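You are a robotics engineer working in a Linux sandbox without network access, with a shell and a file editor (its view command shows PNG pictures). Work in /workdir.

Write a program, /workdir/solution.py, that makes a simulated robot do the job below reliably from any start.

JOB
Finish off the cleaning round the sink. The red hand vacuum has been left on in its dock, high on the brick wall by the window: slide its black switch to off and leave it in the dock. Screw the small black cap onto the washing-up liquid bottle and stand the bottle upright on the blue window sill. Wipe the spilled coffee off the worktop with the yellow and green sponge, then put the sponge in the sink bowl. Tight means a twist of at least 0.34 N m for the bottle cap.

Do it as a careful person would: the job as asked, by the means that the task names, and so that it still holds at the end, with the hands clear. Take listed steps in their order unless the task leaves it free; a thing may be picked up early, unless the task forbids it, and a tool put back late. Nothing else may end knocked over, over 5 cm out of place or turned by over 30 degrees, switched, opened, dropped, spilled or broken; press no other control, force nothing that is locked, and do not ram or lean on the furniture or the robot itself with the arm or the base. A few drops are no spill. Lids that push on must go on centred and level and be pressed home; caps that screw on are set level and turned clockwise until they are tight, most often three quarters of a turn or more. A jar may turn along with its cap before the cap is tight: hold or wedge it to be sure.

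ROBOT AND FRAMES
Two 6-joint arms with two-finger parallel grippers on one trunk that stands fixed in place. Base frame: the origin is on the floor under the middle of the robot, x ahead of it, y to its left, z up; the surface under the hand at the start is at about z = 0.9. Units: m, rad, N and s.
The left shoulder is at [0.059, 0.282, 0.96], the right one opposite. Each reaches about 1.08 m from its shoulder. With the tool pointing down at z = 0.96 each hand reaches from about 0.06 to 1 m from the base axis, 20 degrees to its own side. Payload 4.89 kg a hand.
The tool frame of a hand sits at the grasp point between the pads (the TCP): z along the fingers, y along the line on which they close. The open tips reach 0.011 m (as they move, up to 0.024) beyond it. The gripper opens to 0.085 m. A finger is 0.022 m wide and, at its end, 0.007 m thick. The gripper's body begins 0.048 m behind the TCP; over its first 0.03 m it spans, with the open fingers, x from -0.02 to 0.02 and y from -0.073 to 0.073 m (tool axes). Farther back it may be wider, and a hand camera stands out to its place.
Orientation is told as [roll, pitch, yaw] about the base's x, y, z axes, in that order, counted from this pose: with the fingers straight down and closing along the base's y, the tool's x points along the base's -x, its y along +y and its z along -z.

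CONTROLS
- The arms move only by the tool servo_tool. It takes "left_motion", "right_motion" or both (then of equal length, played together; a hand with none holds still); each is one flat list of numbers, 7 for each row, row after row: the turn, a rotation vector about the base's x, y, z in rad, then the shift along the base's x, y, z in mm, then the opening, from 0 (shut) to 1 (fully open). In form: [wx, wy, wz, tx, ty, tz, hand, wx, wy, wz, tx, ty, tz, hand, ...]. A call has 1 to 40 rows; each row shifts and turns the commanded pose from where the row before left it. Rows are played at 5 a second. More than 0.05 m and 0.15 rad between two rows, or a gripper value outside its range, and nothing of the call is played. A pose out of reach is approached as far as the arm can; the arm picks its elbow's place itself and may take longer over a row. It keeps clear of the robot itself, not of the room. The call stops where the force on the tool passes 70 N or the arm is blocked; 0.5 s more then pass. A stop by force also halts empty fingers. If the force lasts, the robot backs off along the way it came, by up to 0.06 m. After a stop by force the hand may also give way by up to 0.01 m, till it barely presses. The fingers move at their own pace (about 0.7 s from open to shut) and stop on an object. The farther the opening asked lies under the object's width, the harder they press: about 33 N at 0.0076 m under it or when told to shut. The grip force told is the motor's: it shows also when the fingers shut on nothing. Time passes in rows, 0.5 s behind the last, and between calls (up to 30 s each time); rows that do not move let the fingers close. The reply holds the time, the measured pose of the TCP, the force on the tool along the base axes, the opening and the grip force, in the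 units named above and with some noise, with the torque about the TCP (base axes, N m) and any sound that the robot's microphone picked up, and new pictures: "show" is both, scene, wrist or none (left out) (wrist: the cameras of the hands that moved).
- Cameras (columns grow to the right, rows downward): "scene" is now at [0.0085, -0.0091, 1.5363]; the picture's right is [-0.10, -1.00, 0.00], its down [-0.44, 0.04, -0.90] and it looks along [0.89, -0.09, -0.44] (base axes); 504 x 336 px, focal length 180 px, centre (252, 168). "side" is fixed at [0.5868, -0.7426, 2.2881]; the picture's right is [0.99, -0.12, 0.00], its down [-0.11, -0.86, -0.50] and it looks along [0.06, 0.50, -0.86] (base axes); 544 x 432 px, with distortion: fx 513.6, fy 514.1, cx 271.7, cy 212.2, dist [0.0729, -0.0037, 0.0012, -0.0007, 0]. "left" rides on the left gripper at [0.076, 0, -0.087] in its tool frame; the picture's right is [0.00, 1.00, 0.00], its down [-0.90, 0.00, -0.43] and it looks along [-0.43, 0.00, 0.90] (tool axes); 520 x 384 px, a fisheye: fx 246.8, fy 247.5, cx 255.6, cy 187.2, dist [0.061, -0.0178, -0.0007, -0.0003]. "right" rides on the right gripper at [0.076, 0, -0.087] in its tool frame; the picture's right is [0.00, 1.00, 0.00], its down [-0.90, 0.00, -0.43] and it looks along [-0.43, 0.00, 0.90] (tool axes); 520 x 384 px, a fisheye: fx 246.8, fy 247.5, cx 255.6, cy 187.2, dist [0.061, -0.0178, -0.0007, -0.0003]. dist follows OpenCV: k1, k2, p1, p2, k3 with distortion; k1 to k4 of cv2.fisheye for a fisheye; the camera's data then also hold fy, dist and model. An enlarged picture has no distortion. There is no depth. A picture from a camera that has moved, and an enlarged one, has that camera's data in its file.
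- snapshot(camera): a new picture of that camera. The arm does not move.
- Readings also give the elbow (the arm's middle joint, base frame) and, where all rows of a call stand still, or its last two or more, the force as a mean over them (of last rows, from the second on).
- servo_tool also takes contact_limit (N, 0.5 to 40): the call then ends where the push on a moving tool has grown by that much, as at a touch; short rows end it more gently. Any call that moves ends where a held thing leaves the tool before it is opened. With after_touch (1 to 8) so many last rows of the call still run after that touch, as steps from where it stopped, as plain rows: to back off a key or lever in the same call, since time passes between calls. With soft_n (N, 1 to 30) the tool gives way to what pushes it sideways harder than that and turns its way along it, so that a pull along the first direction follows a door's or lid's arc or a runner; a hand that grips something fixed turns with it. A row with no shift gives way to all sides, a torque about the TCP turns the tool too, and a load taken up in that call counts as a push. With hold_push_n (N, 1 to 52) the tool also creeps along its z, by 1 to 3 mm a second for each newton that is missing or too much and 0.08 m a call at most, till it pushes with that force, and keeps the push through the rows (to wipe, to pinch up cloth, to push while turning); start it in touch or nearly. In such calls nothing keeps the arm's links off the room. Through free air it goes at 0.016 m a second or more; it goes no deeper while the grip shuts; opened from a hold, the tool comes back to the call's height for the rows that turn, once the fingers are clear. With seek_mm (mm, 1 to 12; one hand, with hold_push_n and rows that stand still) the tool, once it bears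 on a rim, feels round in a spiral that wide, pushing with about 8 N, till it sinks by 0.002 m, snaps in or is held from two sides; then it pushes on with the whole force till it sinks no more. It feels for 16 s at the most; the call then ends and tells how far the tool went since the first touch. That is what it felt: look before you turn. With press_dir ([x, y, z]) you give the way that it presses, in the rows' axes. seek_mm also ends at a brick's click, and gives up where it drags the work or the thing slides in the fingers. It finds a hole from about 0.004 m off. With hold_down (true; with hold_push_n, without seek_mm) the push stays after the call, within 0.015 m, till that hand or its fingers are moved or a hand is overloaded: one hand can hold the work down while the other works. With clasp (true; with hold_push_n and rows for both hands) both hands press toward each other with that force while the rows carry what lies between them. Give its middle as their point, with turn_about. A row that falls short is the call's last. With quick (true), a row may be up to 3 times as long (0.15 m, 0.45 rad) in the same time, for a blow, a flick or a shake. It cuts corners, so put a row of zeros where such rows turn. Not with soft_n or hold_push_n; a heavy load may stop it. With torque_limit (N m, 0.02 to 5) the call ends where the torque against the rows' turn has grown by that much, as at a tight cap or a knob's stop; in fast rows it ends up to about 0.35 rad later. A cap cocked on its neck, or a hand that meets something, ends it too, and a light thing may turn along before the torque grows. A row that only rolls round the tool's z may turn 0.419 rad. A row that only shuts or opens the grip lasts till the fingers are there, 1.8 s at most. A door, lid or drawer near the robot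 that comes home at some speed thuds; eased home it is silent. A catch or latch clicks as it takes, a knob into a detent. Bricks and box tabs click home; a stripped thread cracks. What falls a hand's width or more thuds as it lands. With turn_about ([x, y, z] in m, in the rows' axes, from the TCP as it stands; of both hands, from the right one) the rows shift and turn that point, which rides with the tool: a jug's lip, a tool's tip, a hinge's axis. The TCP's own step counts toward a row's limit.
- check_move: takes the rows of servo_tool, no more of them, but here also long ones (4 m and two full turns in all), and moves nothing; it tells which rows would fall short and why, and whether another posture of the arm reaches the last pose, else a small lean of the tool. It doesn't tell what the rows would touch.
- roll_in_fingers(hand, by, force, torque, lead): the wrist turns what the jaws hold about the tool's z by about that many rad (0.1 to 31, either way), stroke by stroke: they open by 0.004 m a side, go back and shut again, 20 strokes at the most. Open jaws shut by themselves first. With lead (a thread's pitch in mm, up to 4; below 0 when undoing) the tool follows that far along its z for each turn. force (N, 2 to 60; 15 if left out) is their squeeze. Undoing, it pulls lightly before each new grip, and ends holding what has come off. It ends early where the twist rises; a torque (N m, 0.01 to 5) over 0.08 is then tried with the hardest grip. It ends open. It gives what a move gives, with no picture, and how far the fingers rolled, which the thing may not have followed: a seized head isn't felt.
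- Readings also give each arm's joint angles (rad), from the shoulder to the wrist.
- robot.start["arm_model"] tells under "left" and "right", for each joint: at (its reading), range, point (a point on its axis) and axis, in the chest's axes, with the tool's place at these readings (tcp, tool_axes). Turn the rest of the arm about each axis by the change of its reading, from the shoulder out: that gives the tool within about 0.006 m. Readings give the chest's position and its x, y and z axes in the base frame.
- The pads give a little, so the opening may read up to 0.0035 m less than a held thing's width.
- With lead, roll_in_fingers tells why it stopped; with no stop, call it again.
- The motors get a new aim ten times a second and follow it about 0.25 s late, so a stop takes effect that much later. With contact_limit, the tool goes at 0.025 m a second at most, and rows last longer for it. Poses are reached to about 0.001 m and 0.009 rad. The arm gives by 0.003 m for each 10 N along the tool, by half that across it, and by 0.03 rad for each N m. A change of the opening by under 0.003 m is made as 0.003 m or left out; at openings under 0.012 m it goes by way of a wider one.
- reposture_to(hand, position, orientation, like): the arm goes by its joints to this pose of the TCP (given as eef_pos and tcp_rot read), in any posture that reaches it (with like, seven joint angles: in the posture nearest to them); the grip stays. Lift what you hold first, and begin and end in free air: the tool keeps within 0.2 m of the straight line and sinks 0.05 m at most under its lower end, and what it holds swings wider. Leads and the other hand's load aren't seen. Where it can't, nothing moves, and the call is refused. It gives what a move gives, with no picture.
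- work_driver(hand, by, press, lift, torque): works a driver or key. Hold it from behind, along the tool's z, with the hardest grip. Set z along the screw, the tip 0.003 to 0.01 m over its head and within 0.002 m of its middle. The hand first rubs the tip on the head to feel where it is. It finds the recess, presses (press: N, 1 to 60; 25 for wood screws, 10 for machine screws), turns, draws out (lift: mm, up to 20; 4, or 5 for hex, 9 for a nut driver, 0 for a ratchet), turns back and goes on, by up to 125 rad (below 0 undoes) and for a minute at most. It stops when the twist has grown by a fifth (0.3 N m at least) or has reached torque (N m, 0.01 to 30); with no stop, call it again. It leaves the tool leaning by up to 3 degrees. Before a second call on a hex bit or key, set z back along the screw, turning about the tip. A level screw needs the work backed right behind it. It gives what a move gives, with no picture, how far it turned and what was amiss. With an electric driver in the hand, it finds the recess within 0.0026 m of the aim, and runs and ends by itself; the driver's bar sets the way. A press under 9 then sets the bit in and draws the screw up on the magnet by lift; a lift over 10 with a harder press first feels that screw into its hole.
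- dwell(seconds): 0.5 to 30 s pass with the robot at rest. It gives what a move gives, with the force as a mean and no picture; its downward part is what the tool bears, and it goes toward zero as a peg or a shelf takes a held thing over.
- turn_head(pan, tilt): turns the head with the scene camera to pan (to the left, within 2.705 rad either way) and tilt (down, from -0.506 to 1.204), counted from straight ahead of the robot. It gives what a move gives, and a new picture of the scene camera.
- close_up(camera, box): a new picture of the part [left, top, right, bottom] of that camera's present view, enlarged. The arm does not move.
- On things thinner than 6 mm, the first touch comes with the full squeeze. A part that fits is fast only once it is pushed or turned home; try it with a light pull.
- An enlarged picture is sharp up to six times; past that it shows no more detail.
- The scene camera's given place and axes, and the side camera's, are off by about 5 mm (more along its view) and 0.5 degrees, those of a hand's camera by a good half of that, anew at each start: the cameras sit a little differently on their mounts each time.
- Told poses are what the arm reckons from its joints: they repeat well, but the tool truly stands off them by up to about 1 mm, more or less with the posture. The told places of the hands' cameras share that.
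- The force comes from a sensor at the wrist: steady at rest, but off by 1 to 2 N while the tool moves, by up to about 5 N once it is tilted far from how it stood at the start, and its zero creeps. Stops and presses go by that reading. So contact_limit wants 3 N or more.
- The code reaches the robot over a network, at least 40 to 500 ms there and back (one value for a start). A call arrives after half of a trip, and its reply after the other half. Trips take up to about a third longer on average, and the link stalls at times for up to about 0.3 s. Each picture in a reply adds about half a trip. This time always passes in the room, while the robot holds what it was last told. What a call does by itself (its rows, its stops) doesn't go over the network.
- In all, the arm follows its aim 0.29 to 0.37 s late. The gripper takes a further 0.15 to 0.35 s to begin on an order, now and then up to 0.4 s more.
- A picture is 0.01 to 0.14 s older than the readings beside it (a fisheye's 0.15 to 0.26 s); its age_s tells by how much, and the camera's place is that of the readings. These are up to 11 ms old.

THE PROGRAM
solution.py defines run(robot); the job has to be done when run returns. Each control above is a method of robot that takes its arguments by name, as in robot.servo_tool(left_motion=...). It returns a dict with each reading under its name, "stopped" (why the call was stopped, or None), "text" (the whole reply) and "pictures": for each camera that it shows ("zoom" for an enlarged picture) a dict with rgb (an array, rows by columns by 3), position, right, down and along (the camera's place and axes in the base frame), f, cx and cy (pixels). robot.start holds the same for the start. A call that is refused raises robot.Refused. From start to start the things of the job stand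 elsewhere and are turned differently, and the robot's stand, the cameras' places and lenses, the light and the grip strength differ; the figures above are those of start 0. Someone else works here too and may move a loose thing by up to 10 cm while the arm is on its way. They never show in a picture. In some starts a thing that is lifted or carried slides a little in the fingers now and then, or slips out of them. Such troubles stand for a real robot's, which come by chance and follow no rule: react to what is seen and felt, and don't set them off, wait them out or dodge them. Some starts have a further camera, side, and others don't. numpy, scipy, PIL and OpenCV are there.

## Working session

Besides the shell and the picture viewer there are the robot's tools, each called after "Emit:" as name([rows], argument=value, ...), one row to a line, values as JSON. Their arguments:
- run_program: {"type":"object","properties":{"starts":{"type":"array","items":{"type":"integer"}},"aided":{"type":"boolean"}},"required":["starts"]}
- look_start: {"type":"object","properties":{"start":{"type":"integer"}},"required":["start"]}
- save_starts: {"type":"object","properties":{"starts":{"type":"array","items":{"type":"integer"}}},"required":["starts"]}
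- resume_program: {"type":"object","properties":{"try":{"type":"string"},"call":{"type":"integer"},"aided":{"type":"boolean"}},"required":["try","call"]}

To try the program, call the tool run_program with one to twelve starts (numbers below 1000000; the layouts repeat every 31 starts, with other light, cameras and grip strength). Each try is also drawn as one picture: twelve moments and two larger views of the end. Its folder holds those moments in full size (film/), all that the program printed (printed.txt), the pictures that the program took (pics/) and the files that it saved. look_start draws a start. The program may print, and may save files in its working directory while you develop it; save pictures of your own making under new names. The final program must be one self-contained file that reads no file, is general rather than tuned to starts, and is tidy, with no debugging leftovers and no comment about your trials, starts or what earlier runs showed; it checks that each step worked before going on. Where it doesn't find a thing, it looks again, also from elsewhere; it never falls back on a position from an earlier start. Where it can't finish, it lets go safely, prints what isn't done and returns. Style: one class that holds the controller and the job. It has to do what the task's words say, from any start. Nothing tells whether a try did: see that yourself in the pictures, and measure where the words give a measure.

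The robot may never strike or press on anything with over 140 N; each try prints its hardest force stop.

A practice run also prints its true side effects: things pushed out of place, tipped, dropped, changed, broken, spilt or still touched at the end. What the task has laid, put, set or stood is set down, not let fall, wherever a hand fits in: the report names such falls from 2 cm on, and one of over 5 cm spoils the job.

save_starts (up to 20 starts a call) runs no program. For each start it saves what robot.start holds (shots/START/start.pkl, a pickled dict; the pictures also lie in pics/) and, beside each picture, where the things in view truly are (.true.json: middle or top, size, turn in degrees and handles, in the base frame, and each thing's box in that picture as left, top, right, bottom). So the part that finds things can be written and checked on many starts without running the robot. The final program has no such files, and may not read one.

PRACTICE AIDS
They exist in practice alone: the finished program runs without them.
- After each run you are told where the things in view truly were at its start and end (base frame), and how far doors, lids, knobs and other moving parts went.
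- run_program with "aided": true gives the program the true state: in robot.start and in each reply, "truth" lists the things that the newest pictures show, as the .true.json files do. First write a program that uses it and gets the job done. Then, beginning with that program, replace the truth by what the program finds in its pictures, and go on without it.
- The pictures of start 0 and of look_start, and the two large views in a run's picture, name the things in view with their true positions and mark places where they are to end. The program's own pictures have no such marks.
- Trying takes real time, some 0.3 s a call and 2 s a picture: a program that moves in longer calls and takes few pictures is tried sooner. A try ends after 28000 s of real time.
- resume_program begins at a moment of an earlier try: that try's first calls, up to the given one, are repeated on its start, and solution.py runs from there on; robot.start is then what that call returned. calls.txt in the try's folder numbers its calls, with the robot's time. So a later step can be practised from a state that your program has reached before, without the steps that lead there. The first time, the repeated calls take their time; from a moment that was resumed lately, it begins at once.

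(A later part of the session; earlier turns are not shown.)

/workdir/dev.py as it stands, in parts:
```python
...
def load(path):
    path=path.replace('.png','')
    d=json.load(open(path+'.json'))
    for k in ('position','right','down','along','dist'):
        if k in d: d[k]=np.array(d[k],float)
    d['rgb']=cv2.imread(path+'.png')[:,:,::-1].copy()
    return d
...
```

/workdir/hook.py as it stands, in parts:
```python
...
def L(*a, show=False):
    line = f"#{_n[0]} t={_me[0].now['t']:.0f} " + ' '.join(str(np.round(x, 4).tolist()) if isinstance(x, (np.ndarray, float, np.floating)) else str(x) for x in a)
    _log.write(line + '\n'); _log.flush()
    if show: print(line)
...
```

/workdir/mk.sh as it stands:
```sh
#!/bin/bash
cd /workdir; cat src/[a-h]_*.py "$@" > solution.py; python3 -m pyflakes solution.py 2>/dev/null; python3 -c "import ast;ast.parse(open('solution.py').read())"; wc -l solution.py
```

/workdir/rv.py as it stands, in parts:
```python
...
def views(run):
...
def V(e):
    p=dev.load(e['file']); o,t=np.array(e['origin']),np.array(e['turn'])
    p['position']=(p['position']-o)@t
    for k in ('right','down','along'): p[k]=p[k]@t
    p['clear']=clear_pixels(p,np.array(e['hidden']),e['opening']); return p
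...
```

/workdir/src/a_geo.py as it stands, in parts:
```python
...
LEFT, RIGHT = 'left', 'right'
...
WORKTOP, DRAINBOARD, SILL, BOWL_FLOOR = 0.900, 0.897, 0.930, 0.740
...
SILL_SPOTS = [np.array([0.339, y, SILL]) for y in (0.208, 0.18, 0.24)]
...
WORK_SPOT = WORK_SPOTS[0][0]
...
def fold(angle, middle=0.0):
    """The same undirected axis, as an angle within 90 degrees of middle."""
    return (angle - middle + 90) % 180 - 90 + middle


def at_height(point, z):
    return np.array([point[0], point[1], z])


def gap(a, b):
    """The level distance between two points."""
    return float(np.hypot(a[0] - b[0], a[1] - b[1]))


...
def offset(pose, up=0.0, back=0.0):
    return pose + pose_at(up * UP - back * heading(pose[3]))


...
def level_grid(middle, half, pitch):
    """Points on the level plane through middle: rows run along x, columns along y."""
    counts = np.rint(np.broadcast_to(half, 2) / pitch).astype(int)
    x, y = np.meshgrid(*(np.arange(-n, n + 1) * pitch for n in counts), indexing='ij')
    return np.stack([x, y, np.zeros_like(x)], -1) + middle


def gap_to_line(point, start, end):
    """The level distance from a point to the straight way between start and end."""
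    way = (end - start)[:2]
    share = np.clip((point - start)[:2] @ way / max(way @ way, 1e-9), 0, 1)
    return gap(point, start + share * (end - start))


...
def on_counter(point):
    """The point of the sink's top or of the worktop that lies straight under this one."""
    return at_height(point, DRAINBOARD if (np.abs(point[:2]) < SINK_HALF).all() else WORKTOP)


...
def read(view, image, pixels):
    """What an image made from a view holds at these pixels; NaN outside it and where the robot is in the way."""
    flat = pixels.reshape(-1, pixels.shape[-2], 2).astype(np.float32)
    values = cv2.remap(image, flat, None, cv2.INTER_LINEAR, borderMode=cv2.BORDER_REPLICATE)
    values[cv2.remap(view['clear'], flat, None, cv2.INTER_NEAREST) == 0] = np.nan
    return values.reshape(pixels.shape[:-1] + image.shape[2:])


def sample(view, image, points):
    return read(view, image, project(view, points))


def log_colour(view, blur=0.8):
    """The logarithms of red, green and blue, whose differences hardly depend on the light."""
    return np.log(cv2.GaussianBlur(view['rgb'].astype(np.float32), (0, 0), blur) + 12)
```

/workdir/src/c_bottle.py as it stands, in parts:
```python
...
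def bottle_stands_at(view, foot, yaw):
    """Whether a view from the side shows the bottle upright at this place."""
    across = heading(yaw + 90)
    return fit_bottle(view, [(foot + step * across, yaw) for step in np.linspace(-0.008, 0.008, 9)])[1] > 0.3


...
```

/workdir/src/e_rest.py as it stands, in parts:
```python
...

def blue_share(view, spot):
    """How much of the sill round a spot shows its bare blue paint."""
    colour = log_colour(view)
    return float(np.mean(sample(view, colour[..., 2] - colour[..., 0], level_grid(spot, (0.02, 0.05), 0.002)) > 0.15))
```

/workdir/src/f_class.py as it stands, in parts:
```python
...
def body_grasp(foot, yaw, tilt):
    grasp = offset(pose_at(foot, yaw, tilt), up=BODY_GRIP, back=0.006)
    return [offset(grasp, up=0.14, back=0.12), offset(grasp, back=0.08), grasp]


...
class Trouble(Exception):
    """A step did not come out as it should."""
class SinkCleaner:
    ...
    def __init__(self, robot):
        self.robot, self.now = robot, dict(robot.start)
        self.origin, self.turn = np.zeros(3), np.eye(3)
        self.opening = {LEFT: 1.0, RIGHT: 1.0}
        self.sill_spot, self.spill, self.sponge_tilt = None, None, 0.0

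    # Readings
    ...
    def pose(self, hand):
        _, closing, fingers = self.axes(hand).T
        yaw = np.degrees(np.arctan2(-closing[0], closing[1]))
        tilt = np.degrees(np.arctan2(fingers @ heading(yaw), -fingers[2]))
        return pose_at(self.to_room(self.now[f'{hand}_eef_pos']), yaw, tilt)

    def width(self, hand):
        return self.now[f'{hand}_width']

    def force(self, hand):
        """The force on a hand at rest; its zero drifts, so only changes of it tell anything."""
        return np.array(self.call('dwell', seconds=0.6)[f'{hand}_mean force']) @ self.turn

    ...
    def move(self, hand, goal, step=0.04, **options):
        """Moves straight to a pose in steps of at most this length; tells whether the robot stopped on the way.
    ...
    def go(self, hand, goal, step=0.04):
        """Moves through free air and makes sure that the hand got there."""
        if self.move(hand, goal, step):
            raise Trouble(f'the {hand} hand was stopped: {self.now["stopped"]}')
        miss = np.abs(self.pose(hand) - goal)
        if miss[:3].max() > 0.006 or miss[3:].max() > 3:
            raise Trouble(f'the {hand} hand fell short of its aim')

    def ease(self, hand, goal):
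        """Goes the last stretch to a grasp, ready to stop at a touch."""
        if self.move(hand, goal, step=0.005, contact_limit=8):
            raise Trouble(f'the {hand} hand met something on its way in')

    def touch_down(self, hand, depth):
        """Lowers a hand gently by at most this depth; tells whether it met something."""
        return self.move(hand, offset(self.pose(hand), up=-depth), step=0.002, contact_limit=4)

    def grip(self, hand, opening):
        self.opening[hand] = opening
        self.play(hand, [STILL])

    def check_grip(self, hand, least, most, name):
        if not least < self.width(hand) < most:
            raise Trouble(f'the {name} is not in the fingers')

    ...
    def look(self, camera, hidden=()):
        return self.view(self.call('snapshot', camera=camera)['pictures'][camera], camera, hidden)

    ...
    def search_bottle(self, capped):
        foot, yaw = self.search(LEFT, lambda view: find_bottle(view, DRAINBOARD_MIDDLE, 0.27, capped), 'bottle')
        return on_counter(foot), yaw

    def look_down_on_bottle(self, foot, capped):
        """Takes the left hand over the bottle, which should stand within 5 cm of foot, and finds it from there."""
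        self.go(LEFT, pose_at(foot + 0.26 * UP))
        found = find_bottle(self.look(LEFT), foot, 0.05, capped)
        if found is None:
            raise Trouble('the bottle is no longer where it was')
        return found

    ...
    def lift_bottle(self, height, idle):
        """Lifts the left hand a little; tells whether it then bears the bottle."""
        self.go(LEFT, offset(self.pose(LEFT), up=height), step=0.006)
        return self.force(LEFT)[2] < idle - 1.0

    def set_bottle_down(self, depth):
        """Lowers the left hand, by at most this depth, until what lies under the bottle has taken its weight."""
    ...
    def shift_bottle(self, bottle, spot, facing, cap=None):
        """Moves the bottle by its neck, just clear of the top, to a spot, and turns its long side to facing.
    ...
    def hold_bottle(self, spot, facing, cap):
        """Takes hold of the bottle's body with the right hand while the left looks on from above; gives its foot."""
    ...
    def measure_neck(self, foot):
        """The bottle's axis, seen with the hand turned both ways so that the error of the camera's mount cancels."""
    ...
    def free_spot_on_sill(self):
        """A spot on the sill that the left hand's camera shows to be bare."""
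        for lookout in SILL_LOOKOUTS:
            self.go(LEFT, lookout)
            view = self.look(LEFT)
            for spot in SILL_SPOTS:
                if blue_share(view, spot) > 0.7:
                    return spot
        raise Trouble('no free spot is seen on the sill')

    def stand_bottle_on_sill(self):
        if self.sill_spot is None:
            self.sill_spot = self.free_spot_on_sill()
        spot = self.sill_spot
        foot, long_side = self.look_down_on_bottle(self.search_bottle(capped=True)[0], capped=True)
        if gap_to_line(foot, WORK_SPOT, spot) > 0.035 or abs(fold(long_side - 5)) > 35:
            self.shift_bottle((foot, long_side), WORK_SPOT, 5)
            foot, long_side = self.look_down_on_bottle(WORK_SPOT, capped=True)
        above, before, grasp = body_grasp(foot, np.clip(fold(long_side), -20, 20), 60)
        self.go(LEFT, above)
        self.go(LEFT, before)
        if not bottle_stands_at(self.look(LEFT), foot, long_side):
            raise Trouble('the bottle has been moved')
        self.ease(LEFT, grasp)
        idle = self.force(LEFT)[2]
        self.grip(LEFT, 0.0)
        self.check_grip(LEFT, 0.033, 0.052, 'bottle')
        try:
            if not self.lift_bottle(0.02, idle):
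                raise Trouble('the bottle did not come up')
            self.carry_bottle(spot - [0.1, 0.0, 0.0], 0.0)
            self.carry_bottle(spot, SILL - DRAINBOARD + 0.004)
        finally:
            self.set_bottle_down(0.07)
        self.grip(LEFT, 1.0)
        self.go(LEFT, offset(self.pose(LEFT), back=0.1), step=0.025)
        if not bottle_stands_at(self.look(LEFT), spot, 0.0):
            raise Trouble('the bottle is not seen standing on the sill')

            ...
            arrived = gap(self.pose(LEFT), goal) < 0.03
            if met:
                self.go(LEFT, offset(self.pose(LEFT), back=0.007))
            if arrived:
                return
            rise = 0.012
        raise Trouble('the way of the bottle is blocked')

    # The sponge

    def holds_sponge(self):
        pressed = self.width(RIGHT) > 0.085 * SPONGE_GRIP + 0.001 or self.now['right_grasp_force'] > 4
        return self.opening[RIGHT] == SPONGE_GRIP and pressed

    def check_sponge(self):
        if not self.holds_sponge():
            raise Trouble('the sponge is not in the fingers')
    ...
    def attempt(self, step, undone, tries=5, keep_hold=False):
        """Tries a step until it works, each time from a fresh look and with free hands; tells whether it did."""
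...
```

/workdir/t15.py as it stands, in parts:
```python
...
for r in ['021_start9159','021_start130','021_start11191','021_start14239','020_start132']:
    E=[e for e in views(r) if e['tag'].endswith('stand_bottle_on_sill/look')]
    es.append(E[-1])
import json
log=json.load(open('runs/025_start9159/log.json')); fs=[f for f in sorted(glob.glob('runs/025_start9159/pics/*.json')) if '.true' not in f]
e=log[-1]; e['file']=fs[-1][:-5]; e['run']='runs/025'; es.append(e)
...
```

View /workdir/v/a.png

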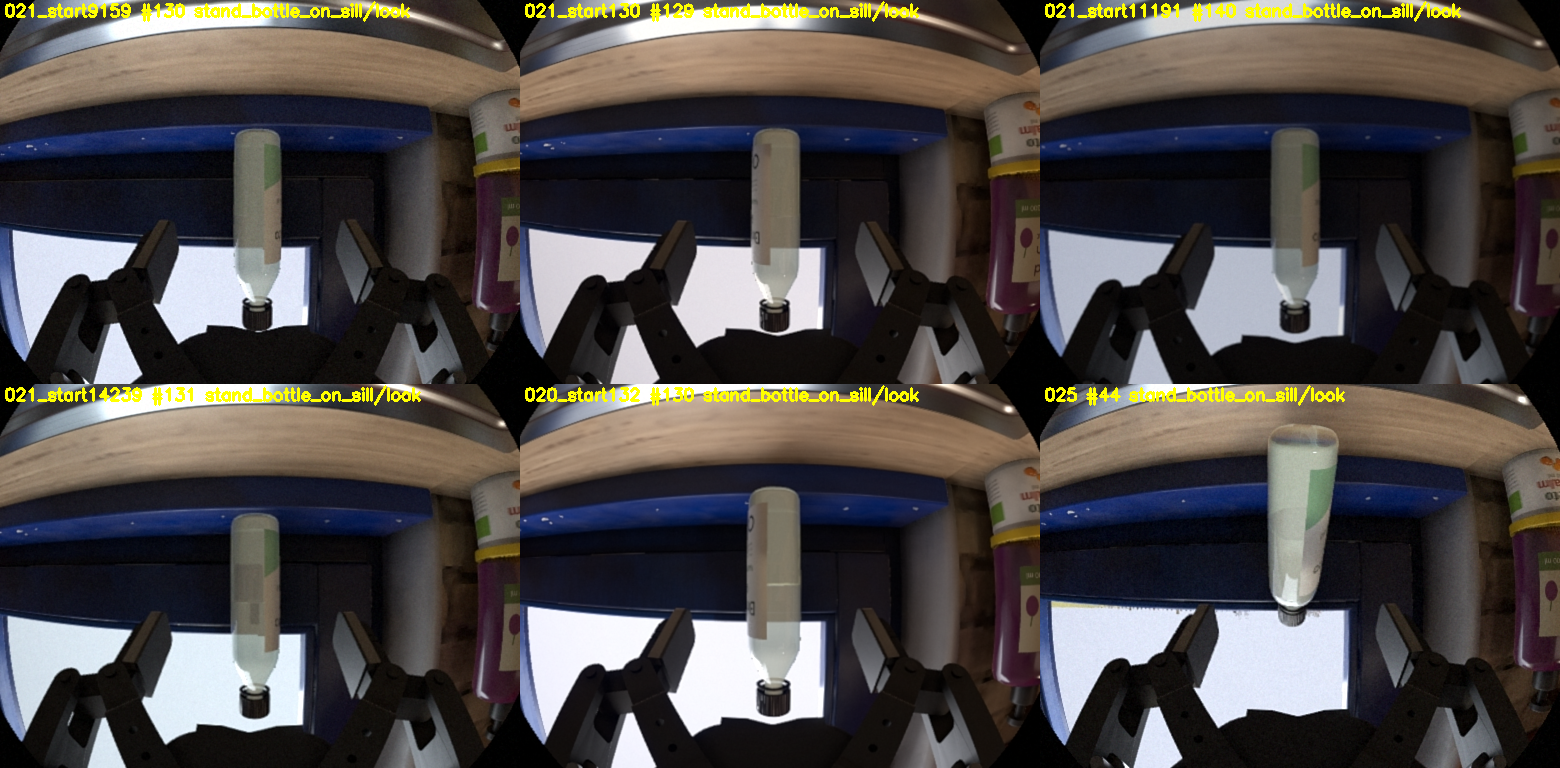

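```bash
cd /workdir && python3 - <<'E'
s=open('src/f_class.py').read()
def rep(a,b):
    global s
    assert s.count(a)==1,(a,s.count(a))
    s=s.replace(a,b)
a=s.index("    def stand_bottle_on_sill(self):"); b=s.index("    # The sponge")
s=s[:a]+'''    def take_capped_bottle(self, halfway):
        """Grips the bottle's body from in front, on the way from the work spot to halfway; gives the idle force."""
        foot, long_side = self.look_down_on_bottle(self.search_bottle(capped=True)[0], capped=True)
        if gap_to_line(foot, WORK_SPOT, halfway) > 0.03 or abs(fold(long_side - 5)) > 35:
            self.shift_bottle((foot, long_side), WORK_SPOT, 5)
            foot, long_side = self.look_down_on_bottle(WORK_SPOT, capped=True)
        above, before, grasp = body_grasp(foot, np.clip(fold(long_side), -20, 20), 60)
        self.go(LEFT, above)
        self.go(LEFT, before)
        if not bottle_stands_at(self.look(LEFT), foot, long_side):
            raise Trouble('the bottle has been moved')
        self.ease(LEFT, grasp)
        idle = self.force(LEFT)[2]
        self.grip(LEFT, 0.0)
        self.check_grip(LEFT, 0.033, 0.052, 'bottle')
        return idle

    def carry_to_sill(self, halfway, spot):
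        """Carries the bottle low to halfway, feels there how it hangs in the fingers, and lifts it over the spot."""
        def holding(place, up):
            return offset(body_grasp(place, 0, 60)[-1], up=up)

        self.go(LEFT, holding(halfway, 0.013), step=0.025)
        self.set_bottle_down(0.02)
        sunk = self.pose(LEFT)[2] - holding(halfway, 0.0)[2]
        if sunk > 0.009:
            raise Trouble('the bottle has sunk in the fingers')
        over = holding(spot, sunk + 0.022)
        self.go(LEFT, offset(over, back=0.1), step=0.02)
        free = self.force(LEFT)[0]
        met = self.move(LEFT, over, step=0.005, contact_limit=4) or self.force(LEFT)[0] < free - 2.0
        self.check_grip(LEFT, 0.008, 0.052, 'bottle')
        if gap(self.pose(LEFT), over) > 0.03:
            self.go(LEFT, offset(self.pose(LEFT), up=0.012, back=0.015), step=0.008)
            self.go(LEFT, offset(over, up=0.012, back=gap(halfway, spot)), step=0.015)
            raise Trouble('the bottle hangs too low to clear the edge of the sill')
        if met:
            self.go(LEFT, offset(self.pose(LEFT), back=0.007))  # off the window frame

    def stand_bottle_on_sill(self):
        if self.sill_spot is None:
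            self.sill_spot = self.free_spot_on_sill()
        spot = self.sill_spot
        halfway = on_counter(spot - [0.2, 0.0, 0.0])
        idle = self.take_capped_bottle(halfway)
        try:
            if not self.lift_bottle(0.013, idle):
                raise Trouble('the bottle did not come up')
            self.carry_to_sill(halfway, spot)
        finally:
            self.set_bottle_down(0.085)
        self.grip(LEFT, 1.0)
        self.go(LEFT, offset(self.pose(LEFT), back=0.1), step=0.025)
        view = self.look(LEFT)
        before_spot = level_grid(at_height(spot, WORKTOP) - [0.02, 0.0, 0.0], 0.008, 0.002)
        if not bottle_stands_at(view, spot, 0.0) or blue_share(view, before_spot) < 0.7:
            raise Trouble('the bottle is not seen standing on the sill')

'''+s[b:]
rep("if blue_share(view, spot) > 0.7:","if blue_share(view, level_grid(spot, (0.02, 0.05), 0.002)) > 0.7:")
open('src/f_class.py','w').write(s)
s=open('src/e_rest.py').read()
a=s.index("def blue_share")
s=s[:a]+'''def blue_share(view, points):
    """At how many of these points a view shows the sill's blue paint, as a share of all."""
    colour = log_colour(view)
    return float(np.mean(sample(view, colour[..., 2] - colour[..., 0], points) > 0.15))
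'''
open('src/e_rest.py','w').write(s)
E
./mk.sh; cat tv.py | head -20; cat > t16.py <<'E'
from rv import *
import json
es=[]
for d in sorted(glob.glob('runs/01[6-8]_*')+glob.glob('runs/02[01]_*')):
    try: E=[e for e in views(d) if e['tag'].endswith('stand_bottle_on_sill/look')]
    except Exception as x: print(d,x); continue
    if E: es.append(E[-1])
log=json.load(open('runs/025_start9159/log.json')); fs=[f for f in sorted(glob.glob('runs/025_start9159/pics/*.json')) if '.true' not in f]
e=log[-1]; e['file']=fs[-1][:-5]; e['run']='runs/025'; es.append(e)
spot=SILL_SPOTS[0]
for e in es:
    v=V(e)
    print(e['run'][5:].replace('start',''),[round(blue_share(v,level_grid(at_height(spot, WORKTOP)-[dx,0,0],0.008,0.002)),2) for dx in (0.0,0.01,0.02,0.03)],end=' | ')
E
python3 t16.py
```

```text
1140 solution.py
import time,dev,lg,glob
from mont import mont
exec(''.join(open(f).read() for f in sorted(glob.glob('src/[a-h]_*.py'))))
def prep(p,hand=True):
    p=dict(p); h,w=p['rgb'].shape[:2]; v,u=np.mgrid[:h,:w]; c=np.ones((h,w),np.uint8)
    if hand: c[(v-p['cy'])/p['f']>0.07]=0
    if p.get('model')=='fisheye': c[np.hypot(u-p['cx'],v-p['cy'])>1.05*p['f']]=0
    p['clear']=c; return p
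def ld(e): return prep(dev.load(e['file']),e['cam']!='scene')
def sp(s,c): return prep(dev.start(s)['pictures'][c],c!='scene')
B='washing-up liquid bottle'; C='bottle cap'
016_15 [1.0, 0.89, 0.33, 0.0] | 016_16 [1.0, 1.0, 1.0, 0.56] | 016_17 [1.0, 1.0, 0.89, 0.33] | 016_18 [1.0, 1.0, 0.78, 0.22] | 016_19 [1.0, 1.0, 1.0, 0.67] | 016_20 [1.0, 0.99, 0.43, 0.0] | 016_21 [1.0, 1.0, 1.0, 0.44] | 016_22 [1.0, 1.0, 1.0, 0.56] | 017_23 [1.0, 1.0, 0.56, 0.0] | 017_24 [1.0, 1.0, 0.67, 0.11] | 017_25 [1.0, 1.0, 1.0, 0.67] | 017_26 [1.0, 1.0, 0.89, 0.33] | 017_27 [1.0, 1.0, 1.0, 0.75] | 017_28 [1.0, 1.0, 0.85, 0.3] | 017_29 [1.0, 1.0, 1.0, 0.56] | 017_30 [1.0, 1.0, 1.0, 0.78] | 018_1031 [1.0, 1.0, 0.89, 0.33] | 018_2047 [1.0, 1.0, 0.56, 0.0] | 018_3063 [1.0, 1.0, 0.68, 0.12] | 018_4079 [1.0, 1.0, 1.0, 0.44] | 018_5095 [1.0, 1.0, 0.56, 0.0] | 018_6111 [1.0, 1.0, 0.67, 0.11] | 018_7127 [1.0, 1.0, 1.0, 0.78] | 018_8143 [1.0, 1.0, 0.98, 0.42] | 020_124 [1.0, 1.0, 1.0, 0.67] | 020_125 [1.0, 1.0, 1.0, 0.44] | 020_126 [1.0, 1.0, 1.0, 0.44] | 020_127 [1.0, 1.0, 0.78, 0.22] | 020_128 [1.0, 1.0, 1.0, 0.56] | 020_129 [1.0, 1.0, 0.89, 0.33] | 020_130 [1.0, 1.0, 0.78, 0.22] | 020_131 [1.0, 1.0, 0.78, 0.22] | 020_132 [1.0, 1.0, 0.78, 0.22] | 020_133 [1.0, 1.0, 1.0, 0.78] | 020_134 [1.0, 1.0, 0.67, 0.11] | 020_7127 [1.0, 1.0, 1.0, 0.78] | 021_10175 [1.0, 0.67, 0.11, 0.0] | 021_11191 [1.0, 1.0, 0.89, 0.33] | 021_12207 [1.0, 1.0, 0.67, 0.11] | 021_130 [1.0, 1.0, 0.78, 0.22] | 021_132 [1.0, 1.0, 0.67, 0.11] | 021_13223 [1.0, 1.0, 0.9, 0.35] | 021_14239 [1.0, 1.0, 0.89, 0.33] | 021_9159 [1.0, 1.0, 0.89, 0.33] | 025 [0.0, 0.0, 0.0, 0.0] | 
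```

```bash
cd /workdir && python3 - <<'E'
s=open('src/f_class.py').read()
def rep(a,b):
    global s
    assert s.count(a)==1,(a,s.count(a))
    s=s.replace(a,b)
rep("""        view = self.look(LEFT)
        before_spot = level_grid(at_height(spot, WORKTOP) - [0.02, 0.0, 0.0], 0.008, 0.002)
        if not bottle_stands_at(view, spot, 0.0) or blue_share(view, before_spot) < 0.7:
""","""        view = self.look(LEFT)
        leaning = blue_share(view, level_grid(at_height(spot, WORKTOP), 0.008, 0.002)) < 0.5  # it hides the sill's face
        if leaning or not bottle_stands_at(view, spot, 0.0):
""")
open('src/f_class.py','w').write(s)
E
cat > dv.py <<'E'
def DEV(me):
    me.origin, me.turn = np.array([0.63, 0.048, 0.0]), np.eye(3)
    move0, go0, n, m = me.move, me.go, [-1], [-1]
    def go(hand, goal, step=0.04):
        if sys._getframe(1).f_code.co_name == 'carry_to_sill':
            m[0] += 1
            if m[0] == 0:
                me.grip(hand, 0.53); me.grip(hand, 0.0); L('SLIP low', me.width(hand), show=True)
        return go0(hand, goal, step)
    def move(hand, goal, step=0.04, **o):
        if sys._getframe(1).f_code.co_name == 'carry_to_sill':
            n[0] += 1
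            if n[0] in (0, 1):
                p = me.pose(hand)
                if move0(hand, p + 0.25 * (goal - p), step, **o): return True
                p = me.pose(hand); me.touch_down(hand, 0.07); me.grip(hand, 0.56)
                go0(hand, offset(p, up=-0.022 * n[0]), step=0.01); me.grip(hand, 0.0); go0(hand, p, step=0.01); L('SLIP', me.width(hand), show=True)
        return move0(hand, goal, step, **o)
    me.move, me.go = move, go
    me.attempt(me.stand_bottle_on_sill, 'sill')
E
./mk.sh hook.py dv.py
```

```text
1222 solution.py
```

Emit:
resume_program(try="021_start9159", call=107, aided=true)

```text
start 9159: the program ran to its end; ended at 450 s after 140 calls; force stops 0; side effects: sponge was laid on the spill, not wiped over it; picture: runs/026_start9159/film.png
truly, at the start (base frame, m): vacuum switch middle [0.809, -0.442, 1.683], slid to 0.009 (shut 0.0, open 0.009); washing-up liquid bottle middle [0.455, 0.202, 0.985], turned -76.0 degrees; window sill top [0.974, 0.05, 0.93], turned -90.0 degrees; sponge middle [0.721, -0.502, 0.916]; sink bowl top [0.631, -0.121, 0.74], turned -90.0 degrees; bottle cap middle [0.53, 0.34, 0.907], turned -90.0 degrees; roll of freezer bags middle [0.743, 0.553, 1.255], turned -90.0 degrees; tap spout middle [0.762, 0.033, 1.148], turned to 0.0 degrees (shut -15.0, open 95.0); waste knob middle [0.468, 0.079, 0.908], turned to -0.0 degrees (shut 0.0, open 70.0); roll of bin bags middle [0.743, 0.602, 1.257], turned -90.0 degrees; ice cube bag box middle [0.742, 0.602, 1.295], turned 0.0 degrees; washing soda box middle [0.685, 0.684, 1.298], turned -90.0 degrees; soap pump middle [0.896, 0.496, 1.134], slid to -0.0 (shut 0.0, open 0.013)
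truly, at the end (base frame, m): vacuum switch middle [0.809, -0.442, 1.674], slid to -0.0 (shut 0.0, open 0.009); washing-up liquid bottle middle [0.973, 0.257, 1.018], turned 176.0 degrees; window sill top [0.974, 0.05, 0.93], turned -90.0 degrees; sponge middle [0.721, -0.502, 0.916]; sink bowl top [0.631, -0.121, 0.74], turned -90.0 degrees; tap spout middle [0.762, 0.033, 1.148], turned to 0.0 degrees (shut -15.0, open 95.0); waste knob middle [0.468, 0.079, 0.908], turned to -0.0 degrees (shut 0.0, open 70.0); tap lever middle [0.784, -0.007, 1.012], turned to 0.0 degrees (shut 0.0, open 30.0); soap pump middle [0.896, 0.496, 1.134], slid to -0.0 (shut 0.0, open 0.013); tap temperature collar middle [0.784, 0.01, 0.963], turned to -0.0 degrees (shut -30.0, open 45.0); bottle cap middle [0.973, 0.257, 1.1], turned 96.0 degrees; capsule lid middle [0.727, -0.682, 1.113], turned to -0.0 degrees (shut 0.0, open 95.0); washing soda box middle [0.685, 0.684, 1.298], turned -90.0 degrees
truly, parts that move: vacuum switch slides from 0 (shut) to 9 (open) mm: 9 at the start, -0 to 9 on the way, -0 at the end; tap spout turns from -15 (shut) to 95 (open) degrees: 0 at the start, 0 to 0 on the way, 0 at the end; waste knob turns from 0 (shut) to 70 (open) degrees: -0 at the start, -0 to -0 on the way, -0 at the end; soap pump slides from 0 (shut) to 13 (open) mm: -0 at the start, -0 to -0 on the way, -0 at the end; tap lever turns from 0 (shut) to 30 (open) degrees: 0 at the start, 0 to 0 on the way, 0 at the end; tap temperature collar turns from -30 (shut) to 45 (open) degrees: -0 at the start, -0 to -0 on the way, -0 at the end; capsule lid turns from 0 (shut) to 95 (open) degrees: -0 at the start, -0 to -0 on the way, -0 at the end; right stop valve turns from 0 (shut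) to 360 (open) degrees: 360 at the start, 360 to 360 on the way, 360 at the end
#16 t=220 SLIP low 0.0416
#35 t=246 TROUBLE stand_bottle_on_sill Trouble('the bottle has sunk in the fingers')
#64 t=303 SLIP 0.0407
#70 t=314 TROUBLE stand_bottle_on_sill Trouble('the bottle hangs too low to clear the edge of the sill')
#99 t=371 SLIP 0.0416
#105 t=384 TROUBLE stand_bottle_on_sill Trouble('the bottle hangs too low to clear the edge of the sill')
#140 t=450 END
```

```bash
cd /workdir && sed -e 's/stand_bottle_on_sill\///; s/DEV\///; s/take_capped_bottle\///' runs/026_start9159/log.txt | sed -n '12,200p' | grep -v "withdraw\|/force\|search \|take_capped_bottle l\|look_down_on_bottle l\|ease\|lift_b" | cut -c1-135
```

```text
#15 t=218 carry_to_sill/grip l [-0.0186, 0.1346, 0.9958] [20.0, 60.0] F [1.6, 0.6, 1.3] T [-0.09, 0.31, 0.01] w 0.0453 g 0.0
#16 t=220 carry_to_sill/grip l [-0.0187, 0.1347, 0.9959] [20.0, 60.0] F [1.4, 0.6, 1.5] T [-0.09, 0.3, 0.03] w 0.0416 g 27.2
#16 t=220 SLIP low 0.0416
#17 t=223 carry_to_sill l [0.1333, 0.2088, 0.9962] [-0.0, 60.0] F [2.5, 2.6, 1.0] T [-0.12, 0.33, -0.28] w 0.0416 g 26.7
#19 t=226 carry_to_sill/set_bottle_down/touch_down l [0.133, 0.2079, 0.9961] [-0.0, 60.0] F [3.0, 2.7, 0.9] T [-0.18, 0.32, -0.31] w 0.
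#21 t=228 carry_to_sill/set_bottle_down/touch_down l [0.1328, 0.208, 0.9961] [-0.0, 60.0] F [3.4, 2.4, 1.0] T [-0.2, 0.3, -0.31] w 0.04
#23 t=231 carry_to_sill/set_bottle_down/touch_down l [0.1328, 0.208, 0.9961] [-0.0, 60.0] F [3.4, 2.5, 1.1] T [-0.22, 0.29, -0.31] w 0.
#25 t=233 carry_to_sill/set_bottle_down/touch_down l [0.1328, 0.208, 0.9961] [-0.0, 60.0] F [3.0, 2.2, 0.6] T [-0.21, 0.22, -0.29] w 0.
#28 t=237 set_bottle_down/touch_down l [0.1327, 0.2084, 0.9961] [-0.0, 60.0] F [2.5, 2.2, 1.4] T [-0.19, 0.31, -0.31] w 0.0416 g 26.7 s
#30 t=240 set_bottle_down/touch_down l [0.1327, 0.2081, 0.996] [-0.0, 60.0] F [3.0, 2.5, 1.5] T [-0.14, 0.32, -0.29] w 0.0416 g 26.7 st
#32 t=242 set_bottle_down/touch_down l [0.1327, 0.2081, 0.996] [-0.0, 60.0] F [2.4, 2.2, 1.2] T [-0.21, 0.36, -0.26] w 0.0416 g 26.6 st
#34 t=244 set_bottle_down/touch_down l [0.1327, 0.2081, 0.996] [-0.0, 60.0] F [3.1, 2.1, 1.6] T [-0.19, 0.34, -0.26] w 0.0416 g 26.6 st
#35 t=246 TROUBLE stand_bottle_on_sill Trouble('the bottle has sunk in the fingers')
#42 t=256     find_bottle [[0.198, 0.213, 0.897], 15] true ([0.142, 0.209, 0.986], -179.0, 0) 1.1s
#44 t=261     find_bottle [[0.139, 0.208, 0.897], 0] true ([0.142, 0.209, 0.986], -179.0, 0) 0.2s
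#47 t=267     bottle_stands_at True true ([0.142, 0.209, 0.986], -179.0, 0) 0.0s
#50 t=275 grip l [0.1327, 0.2083, 0.9829] [-0.0, 60.0] F [2.6, 2.9, 0.6] T [-0.22, 0.31, -0.34] w 0.0416 g 26.8
#53 t=279 carry_to_sill l [0.133, 0.2082, 0.996] [0.0, 60.0] F [2.6, 2.4, -1.8] T [-0.15, 0.3, -0.3] w 0.0416 g 26.7
#55 t=283 carry_to_sill/set_bottle_down/touch_down l [0.1329, 0.2087, 0.983] [0.0, 60.0] F [2.2, 2.8, 1.1] T [-0.18, 0.39, -0.29] w 0.0
#57 t=287 carry_to_sill l [0.2331, 0.2073, 1.0375] [-0.0, 60.0] F [2.7, 2.4, -1.4] T [-0.17, 0.32, -0.3] w 0.0416 g 26.4
#59 t=290 carry_to_sill l [0.258, 0.2077, 1.0379] [-0.0, 60.0] F [2.3, 2.6, -1.4] T [-0.18, 0.3, -0.3] w 0.0416 g 26.8
#60 t=297 carry_to_sill/touch_down l [0.2581, 0.2075, 0.9851] [0.0, 60.0] F [2.9, 2.5, 1.3] T [-0.15, 0.37, -0.23] w 0.0416 g 26.7 stop
#61 t=298 carry_to_sill/grip l [0.2581, 0.2075, 0.985] [0.0, 60.0] F [3.1, 2.5, 1.0] T [-0.17, 0.39, -0.29] w 0.0481 g 0.0
#62 t=300 carry_to_sill l [0.2582, 0.2075, 1.0384] [0.0, 60.0] F [2.8, 2.1, 0.8] T [-0.13, 0.35, -0.25] w 0.0481 g 0.1
#63 t=302 carry_to_sill/grip l [0.2582, 0.2076, 1.0384] [0.0, 60.0] F [3.0, 2.4, 0.5] T [-0.23, 0.36, -0.32] w 0.0407 g 27.1
#64 t=303 carry_to_sill l [0.2582, 0.2077, 1.0383] [-0.0, 60.0] F [3.4, 2.1, 0.0] T [-0.18, 0.26, -0.27] w 0.0407 g 26.4
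#64 t=303 SLIP 0.0407
#65 t=304 carry_to_sill l [0.264, 0.2068, 1.0391] [-0.0, 61.0] F [2.9, 2.3, 3.5] T [-0.2, 0.25, -0.29] w 0.0405 g 26.8 stopped in row 3
#66 t=306 carry_to_sill l [0.2489, 0.2073, 1.0495] [-0.0, 60.0] F [2.9, 2.6, -1.4] T [-0.17, 0.34, -0.31] w 0.0405 g 26.5
#67 t=309 carry_to_sill l [0.1339, 0.2079, 1.0495] [0.0, 60.0] F [2.6, 2.2, -1.0] T [-0.15, 0.38, -0.27] w 0.0405 g 26.8
#69 t=313 set_bottle_down/touch_down l [0.1333, 0.2081, 1.0365] [0.0, 60.0] F [3.3, 2.0, 1.0] T [-0.15, 0.24, -0.21] w 0.0405 g 26.4 st
#70 t=314 TROUBLE stand_bottle_on_sill Trouble('the bottle hangs too low to clear the edge of the sill')
#77 t=325     find_bottle [[0.197, 0.202, 0.897], 170] true ([0.141, 0.209, 0.986], -179.0, 0) 1.2s
#79 t=329     find_bottle [[0.138, 0.208, 0.897], 0] true ([0.141, 0.209, 0.986], -179.0, 0) 0.2s
#82 t=335     bottle_stands_at True true ([0.141, 0.209, 0.986], -179.0, 0) 0.0s
#85 t=342 grip l [0.1325, 0.2083, 0.9829] [0.0, 60.0] F [2.4, 2.0, 1.0] T [-0.18, 0.34, -0.25] w 0.0416 g 27.1
#88 t=346 carry_to_sill l [0.1332, 0.2076, 0.996] [-0.0, 60.0] F [3.0, 2.5, -1.3] T [-0.18, 0.35, -0.29] w 0.0416 g 27.4
#90 t=350 carry_to_sill/set_bottle_down/touch_down l [0.1335, 0.2073, 0.9827] [-0.0, 60.0] F [3.6, 2.4, 1.0] T [-0.19, 0.41, -0.27] w 0
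#92 t=354 carry_to_sill l [0.2328, 0.2081, 1.0372] [-0.0, 60.0] F [2.3, 2.6, -1.0] T [-0.17, 0.35, -0.31] w 0.0416 g 26.8
#94 t=357 carry_to_sill l [0.2577, 0.2086, 1.0381] [-0.0, 60.0] F [2.5, 2.3, -1.1] T [-0.17, 0.35, -0.28] w 0.0416 g 26.2
#95 t=364 carry_to_sill/touch_down l [0.258, 0.2085, 0.9851] [-0.0, 60.0] F [3.0, 2.3, 1.7] T [-0.15, 0.44, -0.28] w 0.0416 g 26.9 stop
#96 t=365 carry_to_sill/grip l [0.258, 0.2085, 0.9851] [-0.0, 60.0] F [3.0, 2.2, 1.1] T [-0.14, 0.38, -0.25] w 0.0481 g 0.0
#97 t=367 carry_to_sill l [0.2574, 0.2077, 1.0161] [-0.0, 60.0] F [2.9, 2.5, 0.6] T [-0.15, 0.33, -0.31] w 0.0481 g 0.1
#98 t=369 carry_to_sill/grip l [0.2574, 0.2078, 1.0161] [-0.0, 60.0] F [2.9, 2.7, 0.8] T [-0.19, 0.34, -0.32] w 0.0416 g 26.8
#99 t=371 carry_to_sill l [0.2577, 0.2093, 1.0375] [-0.0, 60.0] F [2.7, 2.6, -1.6] T [-0.18, 0.32, -0.32] w 0.0416 g 26.5
#99 t=371 SLIP 0.0416
#100 t=372 carry_to_sill l [0.2683, 0.2086, 1.0375] [0.0, 60.0] F [3.3, 2.6, -1.1] T [-0.16, 0.42, -0.3] w 0.0416 g 26.7 stopped in row
#101 t=374 carry_to_sill l [0.2532, 0.2094, 1.0497] [-0.0, 60.0] F [2.9, 2.2, -1.2] T [-0.14, 0.35, -0.28] w 0.0416 g 26.2
#102 t=377 carry_to_sill l [0.133, 0.2076, 1.05] [-0.0, 60.0] F [3.1, 2.3, -1.7] T [-0.14, 0.33, -0.27] w 0.0416 g 26.9
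#104 t=383 set_bottle_down/touch_down l [0.1328, 0.2071, 1.0154] [-0.0, 60.0] F [3.3, 2.0, 1.2] T [-0.2, 0.31, -0.27] w 0.0416 g 26.7 s
#105 t=384 TROUBLE stand_bottle_on_sill Trouble('the bottle hangs too low to clear the edge of the sill')
#112 t=395     find_bottle [[0.196, 0.207, 0.897], 175] true ([0.134, 0.207, 0.986], -178.0, 0) 1.1s
#114 t=399     find_bottle [[0.13, 0.206, 0.897], 5] true ([0.134, 0.207, 0.986], -178.0, 0) 0.2s
#117 t=405     bottle_stands_at True true ([0.134, 0.207, 0.986], -178.0, 0) 0.0s
#120 t=413 grip l [0.1239, 0.2051, 0.9832] [5.0, 60.0] F [1.8, 2.1, 1.1] T [-0.16, 0.3, -0.23] w 0.0416 g 26.4
#123 t=417 carry_to_sill l [0.1326, 0.2079, 0.9962] [-0.0, 60.0] F [2.4, 2.5, -1.7] T [-0.19, 0.29, -0.3] w 0.0416 g 26.8
#125 t=421 carry_to_sill/set_bottle_down/touch_down l [0.1334, 0.2079, 0.9833] [-0.0, 60.0] F [2.7, 2.6, 0.9] T [-0.2, 0.37, -0.28] w 0
#127 t=425 carry_to_sill l [0.2324, 0.2078, 1.0381] [-0.0, 60.0] F [2.6, 2.4, -1.1] T [-0.17, 0.35, -0.28] w 0.0416 g 26.4
#129 t=431 carry_to_sill l [0.3334, 0.2078, 1.0383] [0.0, 60.0] F [2.0, 2.5, -1.2] T [-0.17, 0.31, -0.3] w 0.0416 g 26.6
#132 t=437 set_bottle_down/touch_down l [0.3337, 0.2079, 1.0157] [-0.0, 60.0] F [3.2, 2.6, 1.5] T [-0.22, 0.3, -0.31] w 0.0416 g 26.7 s
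#134 t=440 grip l [0.3337, 0.2078, 1.0154] [0.0, 60.0] F [2.5, 2.9, 1.1] T [-0.2, 0.34, -0.34] w 0.0851 g 0.0
#135 t=442 stand_bottle_on_sill l [0.2336, 0.208, 1.0158] [0.0, 60.0] F [3.0, 2.4, 1.0] T [-0.16, 0.37, -0.3] w 0.0851 g 0.1
#136 t=442     blue_share 1.0 true None 0.0s
#136 t=442     bottle_stands_at True true ([0.343, 0.209, 1.018], 176.0, 0) 0.0s
#136 t=442 OK stand_bottle_on_sill
#140 t=450 END
```

```bash
cd /workdir && ls runs | tail -4 && grep -n "def take_capped_bottle" -A66 src/f_class.py && grep -n "def cap_bottle" -A12 src/f_class.py
```

```text
023_start9159
024_start9159
025_start9159
026_start9159
500:    def take_capped_bottle(self, halfway):
501-        """Grips the bottle's body from in front, on the way from the work spot to halfway; gives the idle force."""
502-        foot, long_side = self.look_down_on_bottle(self.search_bottle(capped=True)[0], capped=True)
503-        if gap_to_line(foot, WORK_SPOT, halfway) > 0.03 or abs(fold(long_side - 5)) > 35:
504-            self.shift_bottle((foot, long_side), WORK_SPOT, 5)
505-            foot, long_side = self.look_down_on_bottle(WORK_SPOT, capped=True)
506-        above, before, grasp = body_grasp(foot, np.clip(fold(long_side), -20, 20), 60)
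507-        self.go(LEFT, above)
508-        self.go(LEFT, before)
509-        if not bottle_stands_at(self.look(LEFT), foot, long_side):
510-            raise Trouble('the bottle has been moved')
511-        self.ease(LEFT, grasp)
512-        idle = self.force(LEFT)[2]
513-        self.grip(LEFT, 0.0)
514-        self.check_grip(LEFT, 0.033, 0.052, 'bottle')
515-        return idle
516-
517-    def carry_to_sill(self, halfway, spot):
518-        """Carries the bottle low to halfway, feels there how it hangs in the fingers, and lifts it over the spot."""
519-        def holding(place, up):
520-            return offset(body_grasp(place, 0, 60)[-1], up=up)
521-
522-        self.go(LEFT, holding(halfway, 0.013), step=0.025)
523-        self.set_bottle_down(0.02)
524-        sunk = self.pose(LEFT)[2] - holding(halfway, 0.0)[2]
525-        if sunk > 0.009:
526-            raise Trouble('the bottle has sunk in the fingers')
527-        over = holding(spot, sunk + 0.022)
528-        self.go(LEFT, offset(over, back=0.1), step=0.02)
529-        free = self.force(LEFT)[0]
530-        met = self.move(LEFT, over, step=0.005, contact_limit=4) or self.force(LEFT)[0] < free - 2.0
531-        self.check_grip(LEFT, 0.008, 0.052, 'bottle')
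532-        if gap(self.pose(LEFT), over) > 0.03:
533-            self.go(LEFT, offset(self.pose(LEFT), up=0.012, back=0.015), step=0.008)
534-            self.go(LEFT, offset(over, up=0.012, back=gap(halfway, spot)), step=0.015)
535-            raise Trouble('the bottle hangs too low to clear the edge of the sill')
536-        if met:
537-            self.go(LEFT, offset(self.pose(LEFT), back=0.007))  # off the window frame
538-
539-    def stand_bottle_on_sill(self):
540-        if self.sill_spot is None:
541-            self.sill_spot = self.free_spot_on_sill()
542-        spot = self.sill_spot
543-        halfway = on_counter(spot - [0.2, 0.0, 0.0])
544-        idle = self.take_capped_bottle(halfway)
545-        try:
546-            if not self.lift_bottle(0.013, idle):
547-                raise Trouble('the bottle did not come up')
548-            self.carry_to_sill(halfway, spot)
549-        finally:
550-            self.set_bottle_down(0.085)
551-        self.grip(LEFT, 1.0)
552-        self.go(LEFT, offset(self.pose(LEFT), back=0.1), step=0.025)
553-        view = self.look(LEFT)
554-        leaning = blue_share(view, level_grid(at_height(spot, WORKTOP), 0.008, 0.002)) < 0.5  # it hides the sill's face
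555-        if leaning or not bottle_stands_at(view, spot, 0.0):
556-            raise Trouble('the bottle is not seen standing on the sill')
557-
558-    # The sponge
559-
560-    def holds_sponge(self):
561-        pressed = self.width(RIGHT) > 0.085 * SPONGE_GRIP + 0.001 or self.now['right_grasp_force'] > 4
562-        return self.opening[RIGHT] == SPONGE_GRIP and pressed
563-
564-    def check_sponge(self):
565-        if not self.holds_sponge():
566-            raise Trouble('the sponge is not in the fingers')
465:    def cap_bottle(self):
466-        bottle = self.search_bottle(capped=False)
467-        cap, _ = self.search(LEFT, lambda view: find_cap(view, DRAINBOARD_MIDDLE, 0.27, 0.48), 'cap',
468-                             bottle_balls(bottle[0]))
469-        spot, facing = self.roomiest(WORK_SPOTS, lambda choice: self.work_room(*choice, cap))
470-        if gap(bottle[0], spot) > 0.012 or abs(fold(bottle[1] - facing)) > 15:
471-            self.shift_bottle(bottle, spot, facing, cap)
472-        foot = self.measure_neck(self.hold_bottle(spot, facing, cap))
473-        above, _, grasp = self.take_cap(cap, foot)
474-        try:
475-            self.go(LEFT, above, step=0.03)
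476-            idle = self.now['left_wrist_torque'][2]
477-            for _ in range(3):
```

```bash
cd /workdir && python3 - <<'E'
s=open('src/f_class.py').read()
def rep(a,b):
    global s
    assert s.count(a)==1,(a,s.count(a))
    s=s.replace(a,b)
rep("""        self.sill_spot, self.spill, self.sponge_tilt = None, None, 0.0
""","""        self.bottle_left_at = self.sill_spot = self.spill = None
        self.sponge_tilt = 0.0
""")
rep("""        foot, long_side = self.look_down_on_bottle(self.search_bottle(capped=True)[0], capped=True)
        if gap_to_line(foot, WORK_SPOT, halfway) > 0.03 or abs(fold(long_side - 5)) > 35:
            self.shift_bottle((foot, long_side), WORK_SPOT, 5)
            foot, long_side = self.look_down_on_bottle(WORK_SPOT, capped=True)
""","""        try:
            foot, long_side = self.look_down_on_bottle(self.bottle_left_at, capped=True)
        except Trouble:
            foot, long_side = self.look_down_on_bottle(self.search_bottle(capped=True)[0], capped=True)
        if gap_to_line(foot, WORK_SPOT, halfway) > 0.03 or abs(fold(long_side - 5)) > 35:
            self.shift_bottle((foot, long_side), WORK_SPOT, 5)
            foot, long_side = self.look_down_on_bottle(WORK_SPOT, capped=True)
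        self.bottle_left_at = foot
""")
rep("""        self.set_bottle_down(0.02)
        sunk =""","""        self.set_bottle_down(0.02)
        self.bottle_left_at = halfway
        sunk =""")
rep("""        foot = self.measure_neck(self.hold_bottle(spot, facing, cap))
""","""        foot = self.bottle_left_at = self.measure_neck(self.hold_bottle(spot, facing, cap))
""")
open('src/f_class.py','w').write(s)
E
./mk.sh hook.py; awk 'length>120 {print FILENAME": "FNR": "$0}' src/*.py; python3 -c "
print([(s,s%31) for s in (11,21,22,8143,6111,10,133,1031)])"
```

```text
1208 solution.py
[(11, 11), (21, 21), (22, 22), (8143, 21), (6111, 4), (10, 10), (133, 9), (1031, 8)]
```

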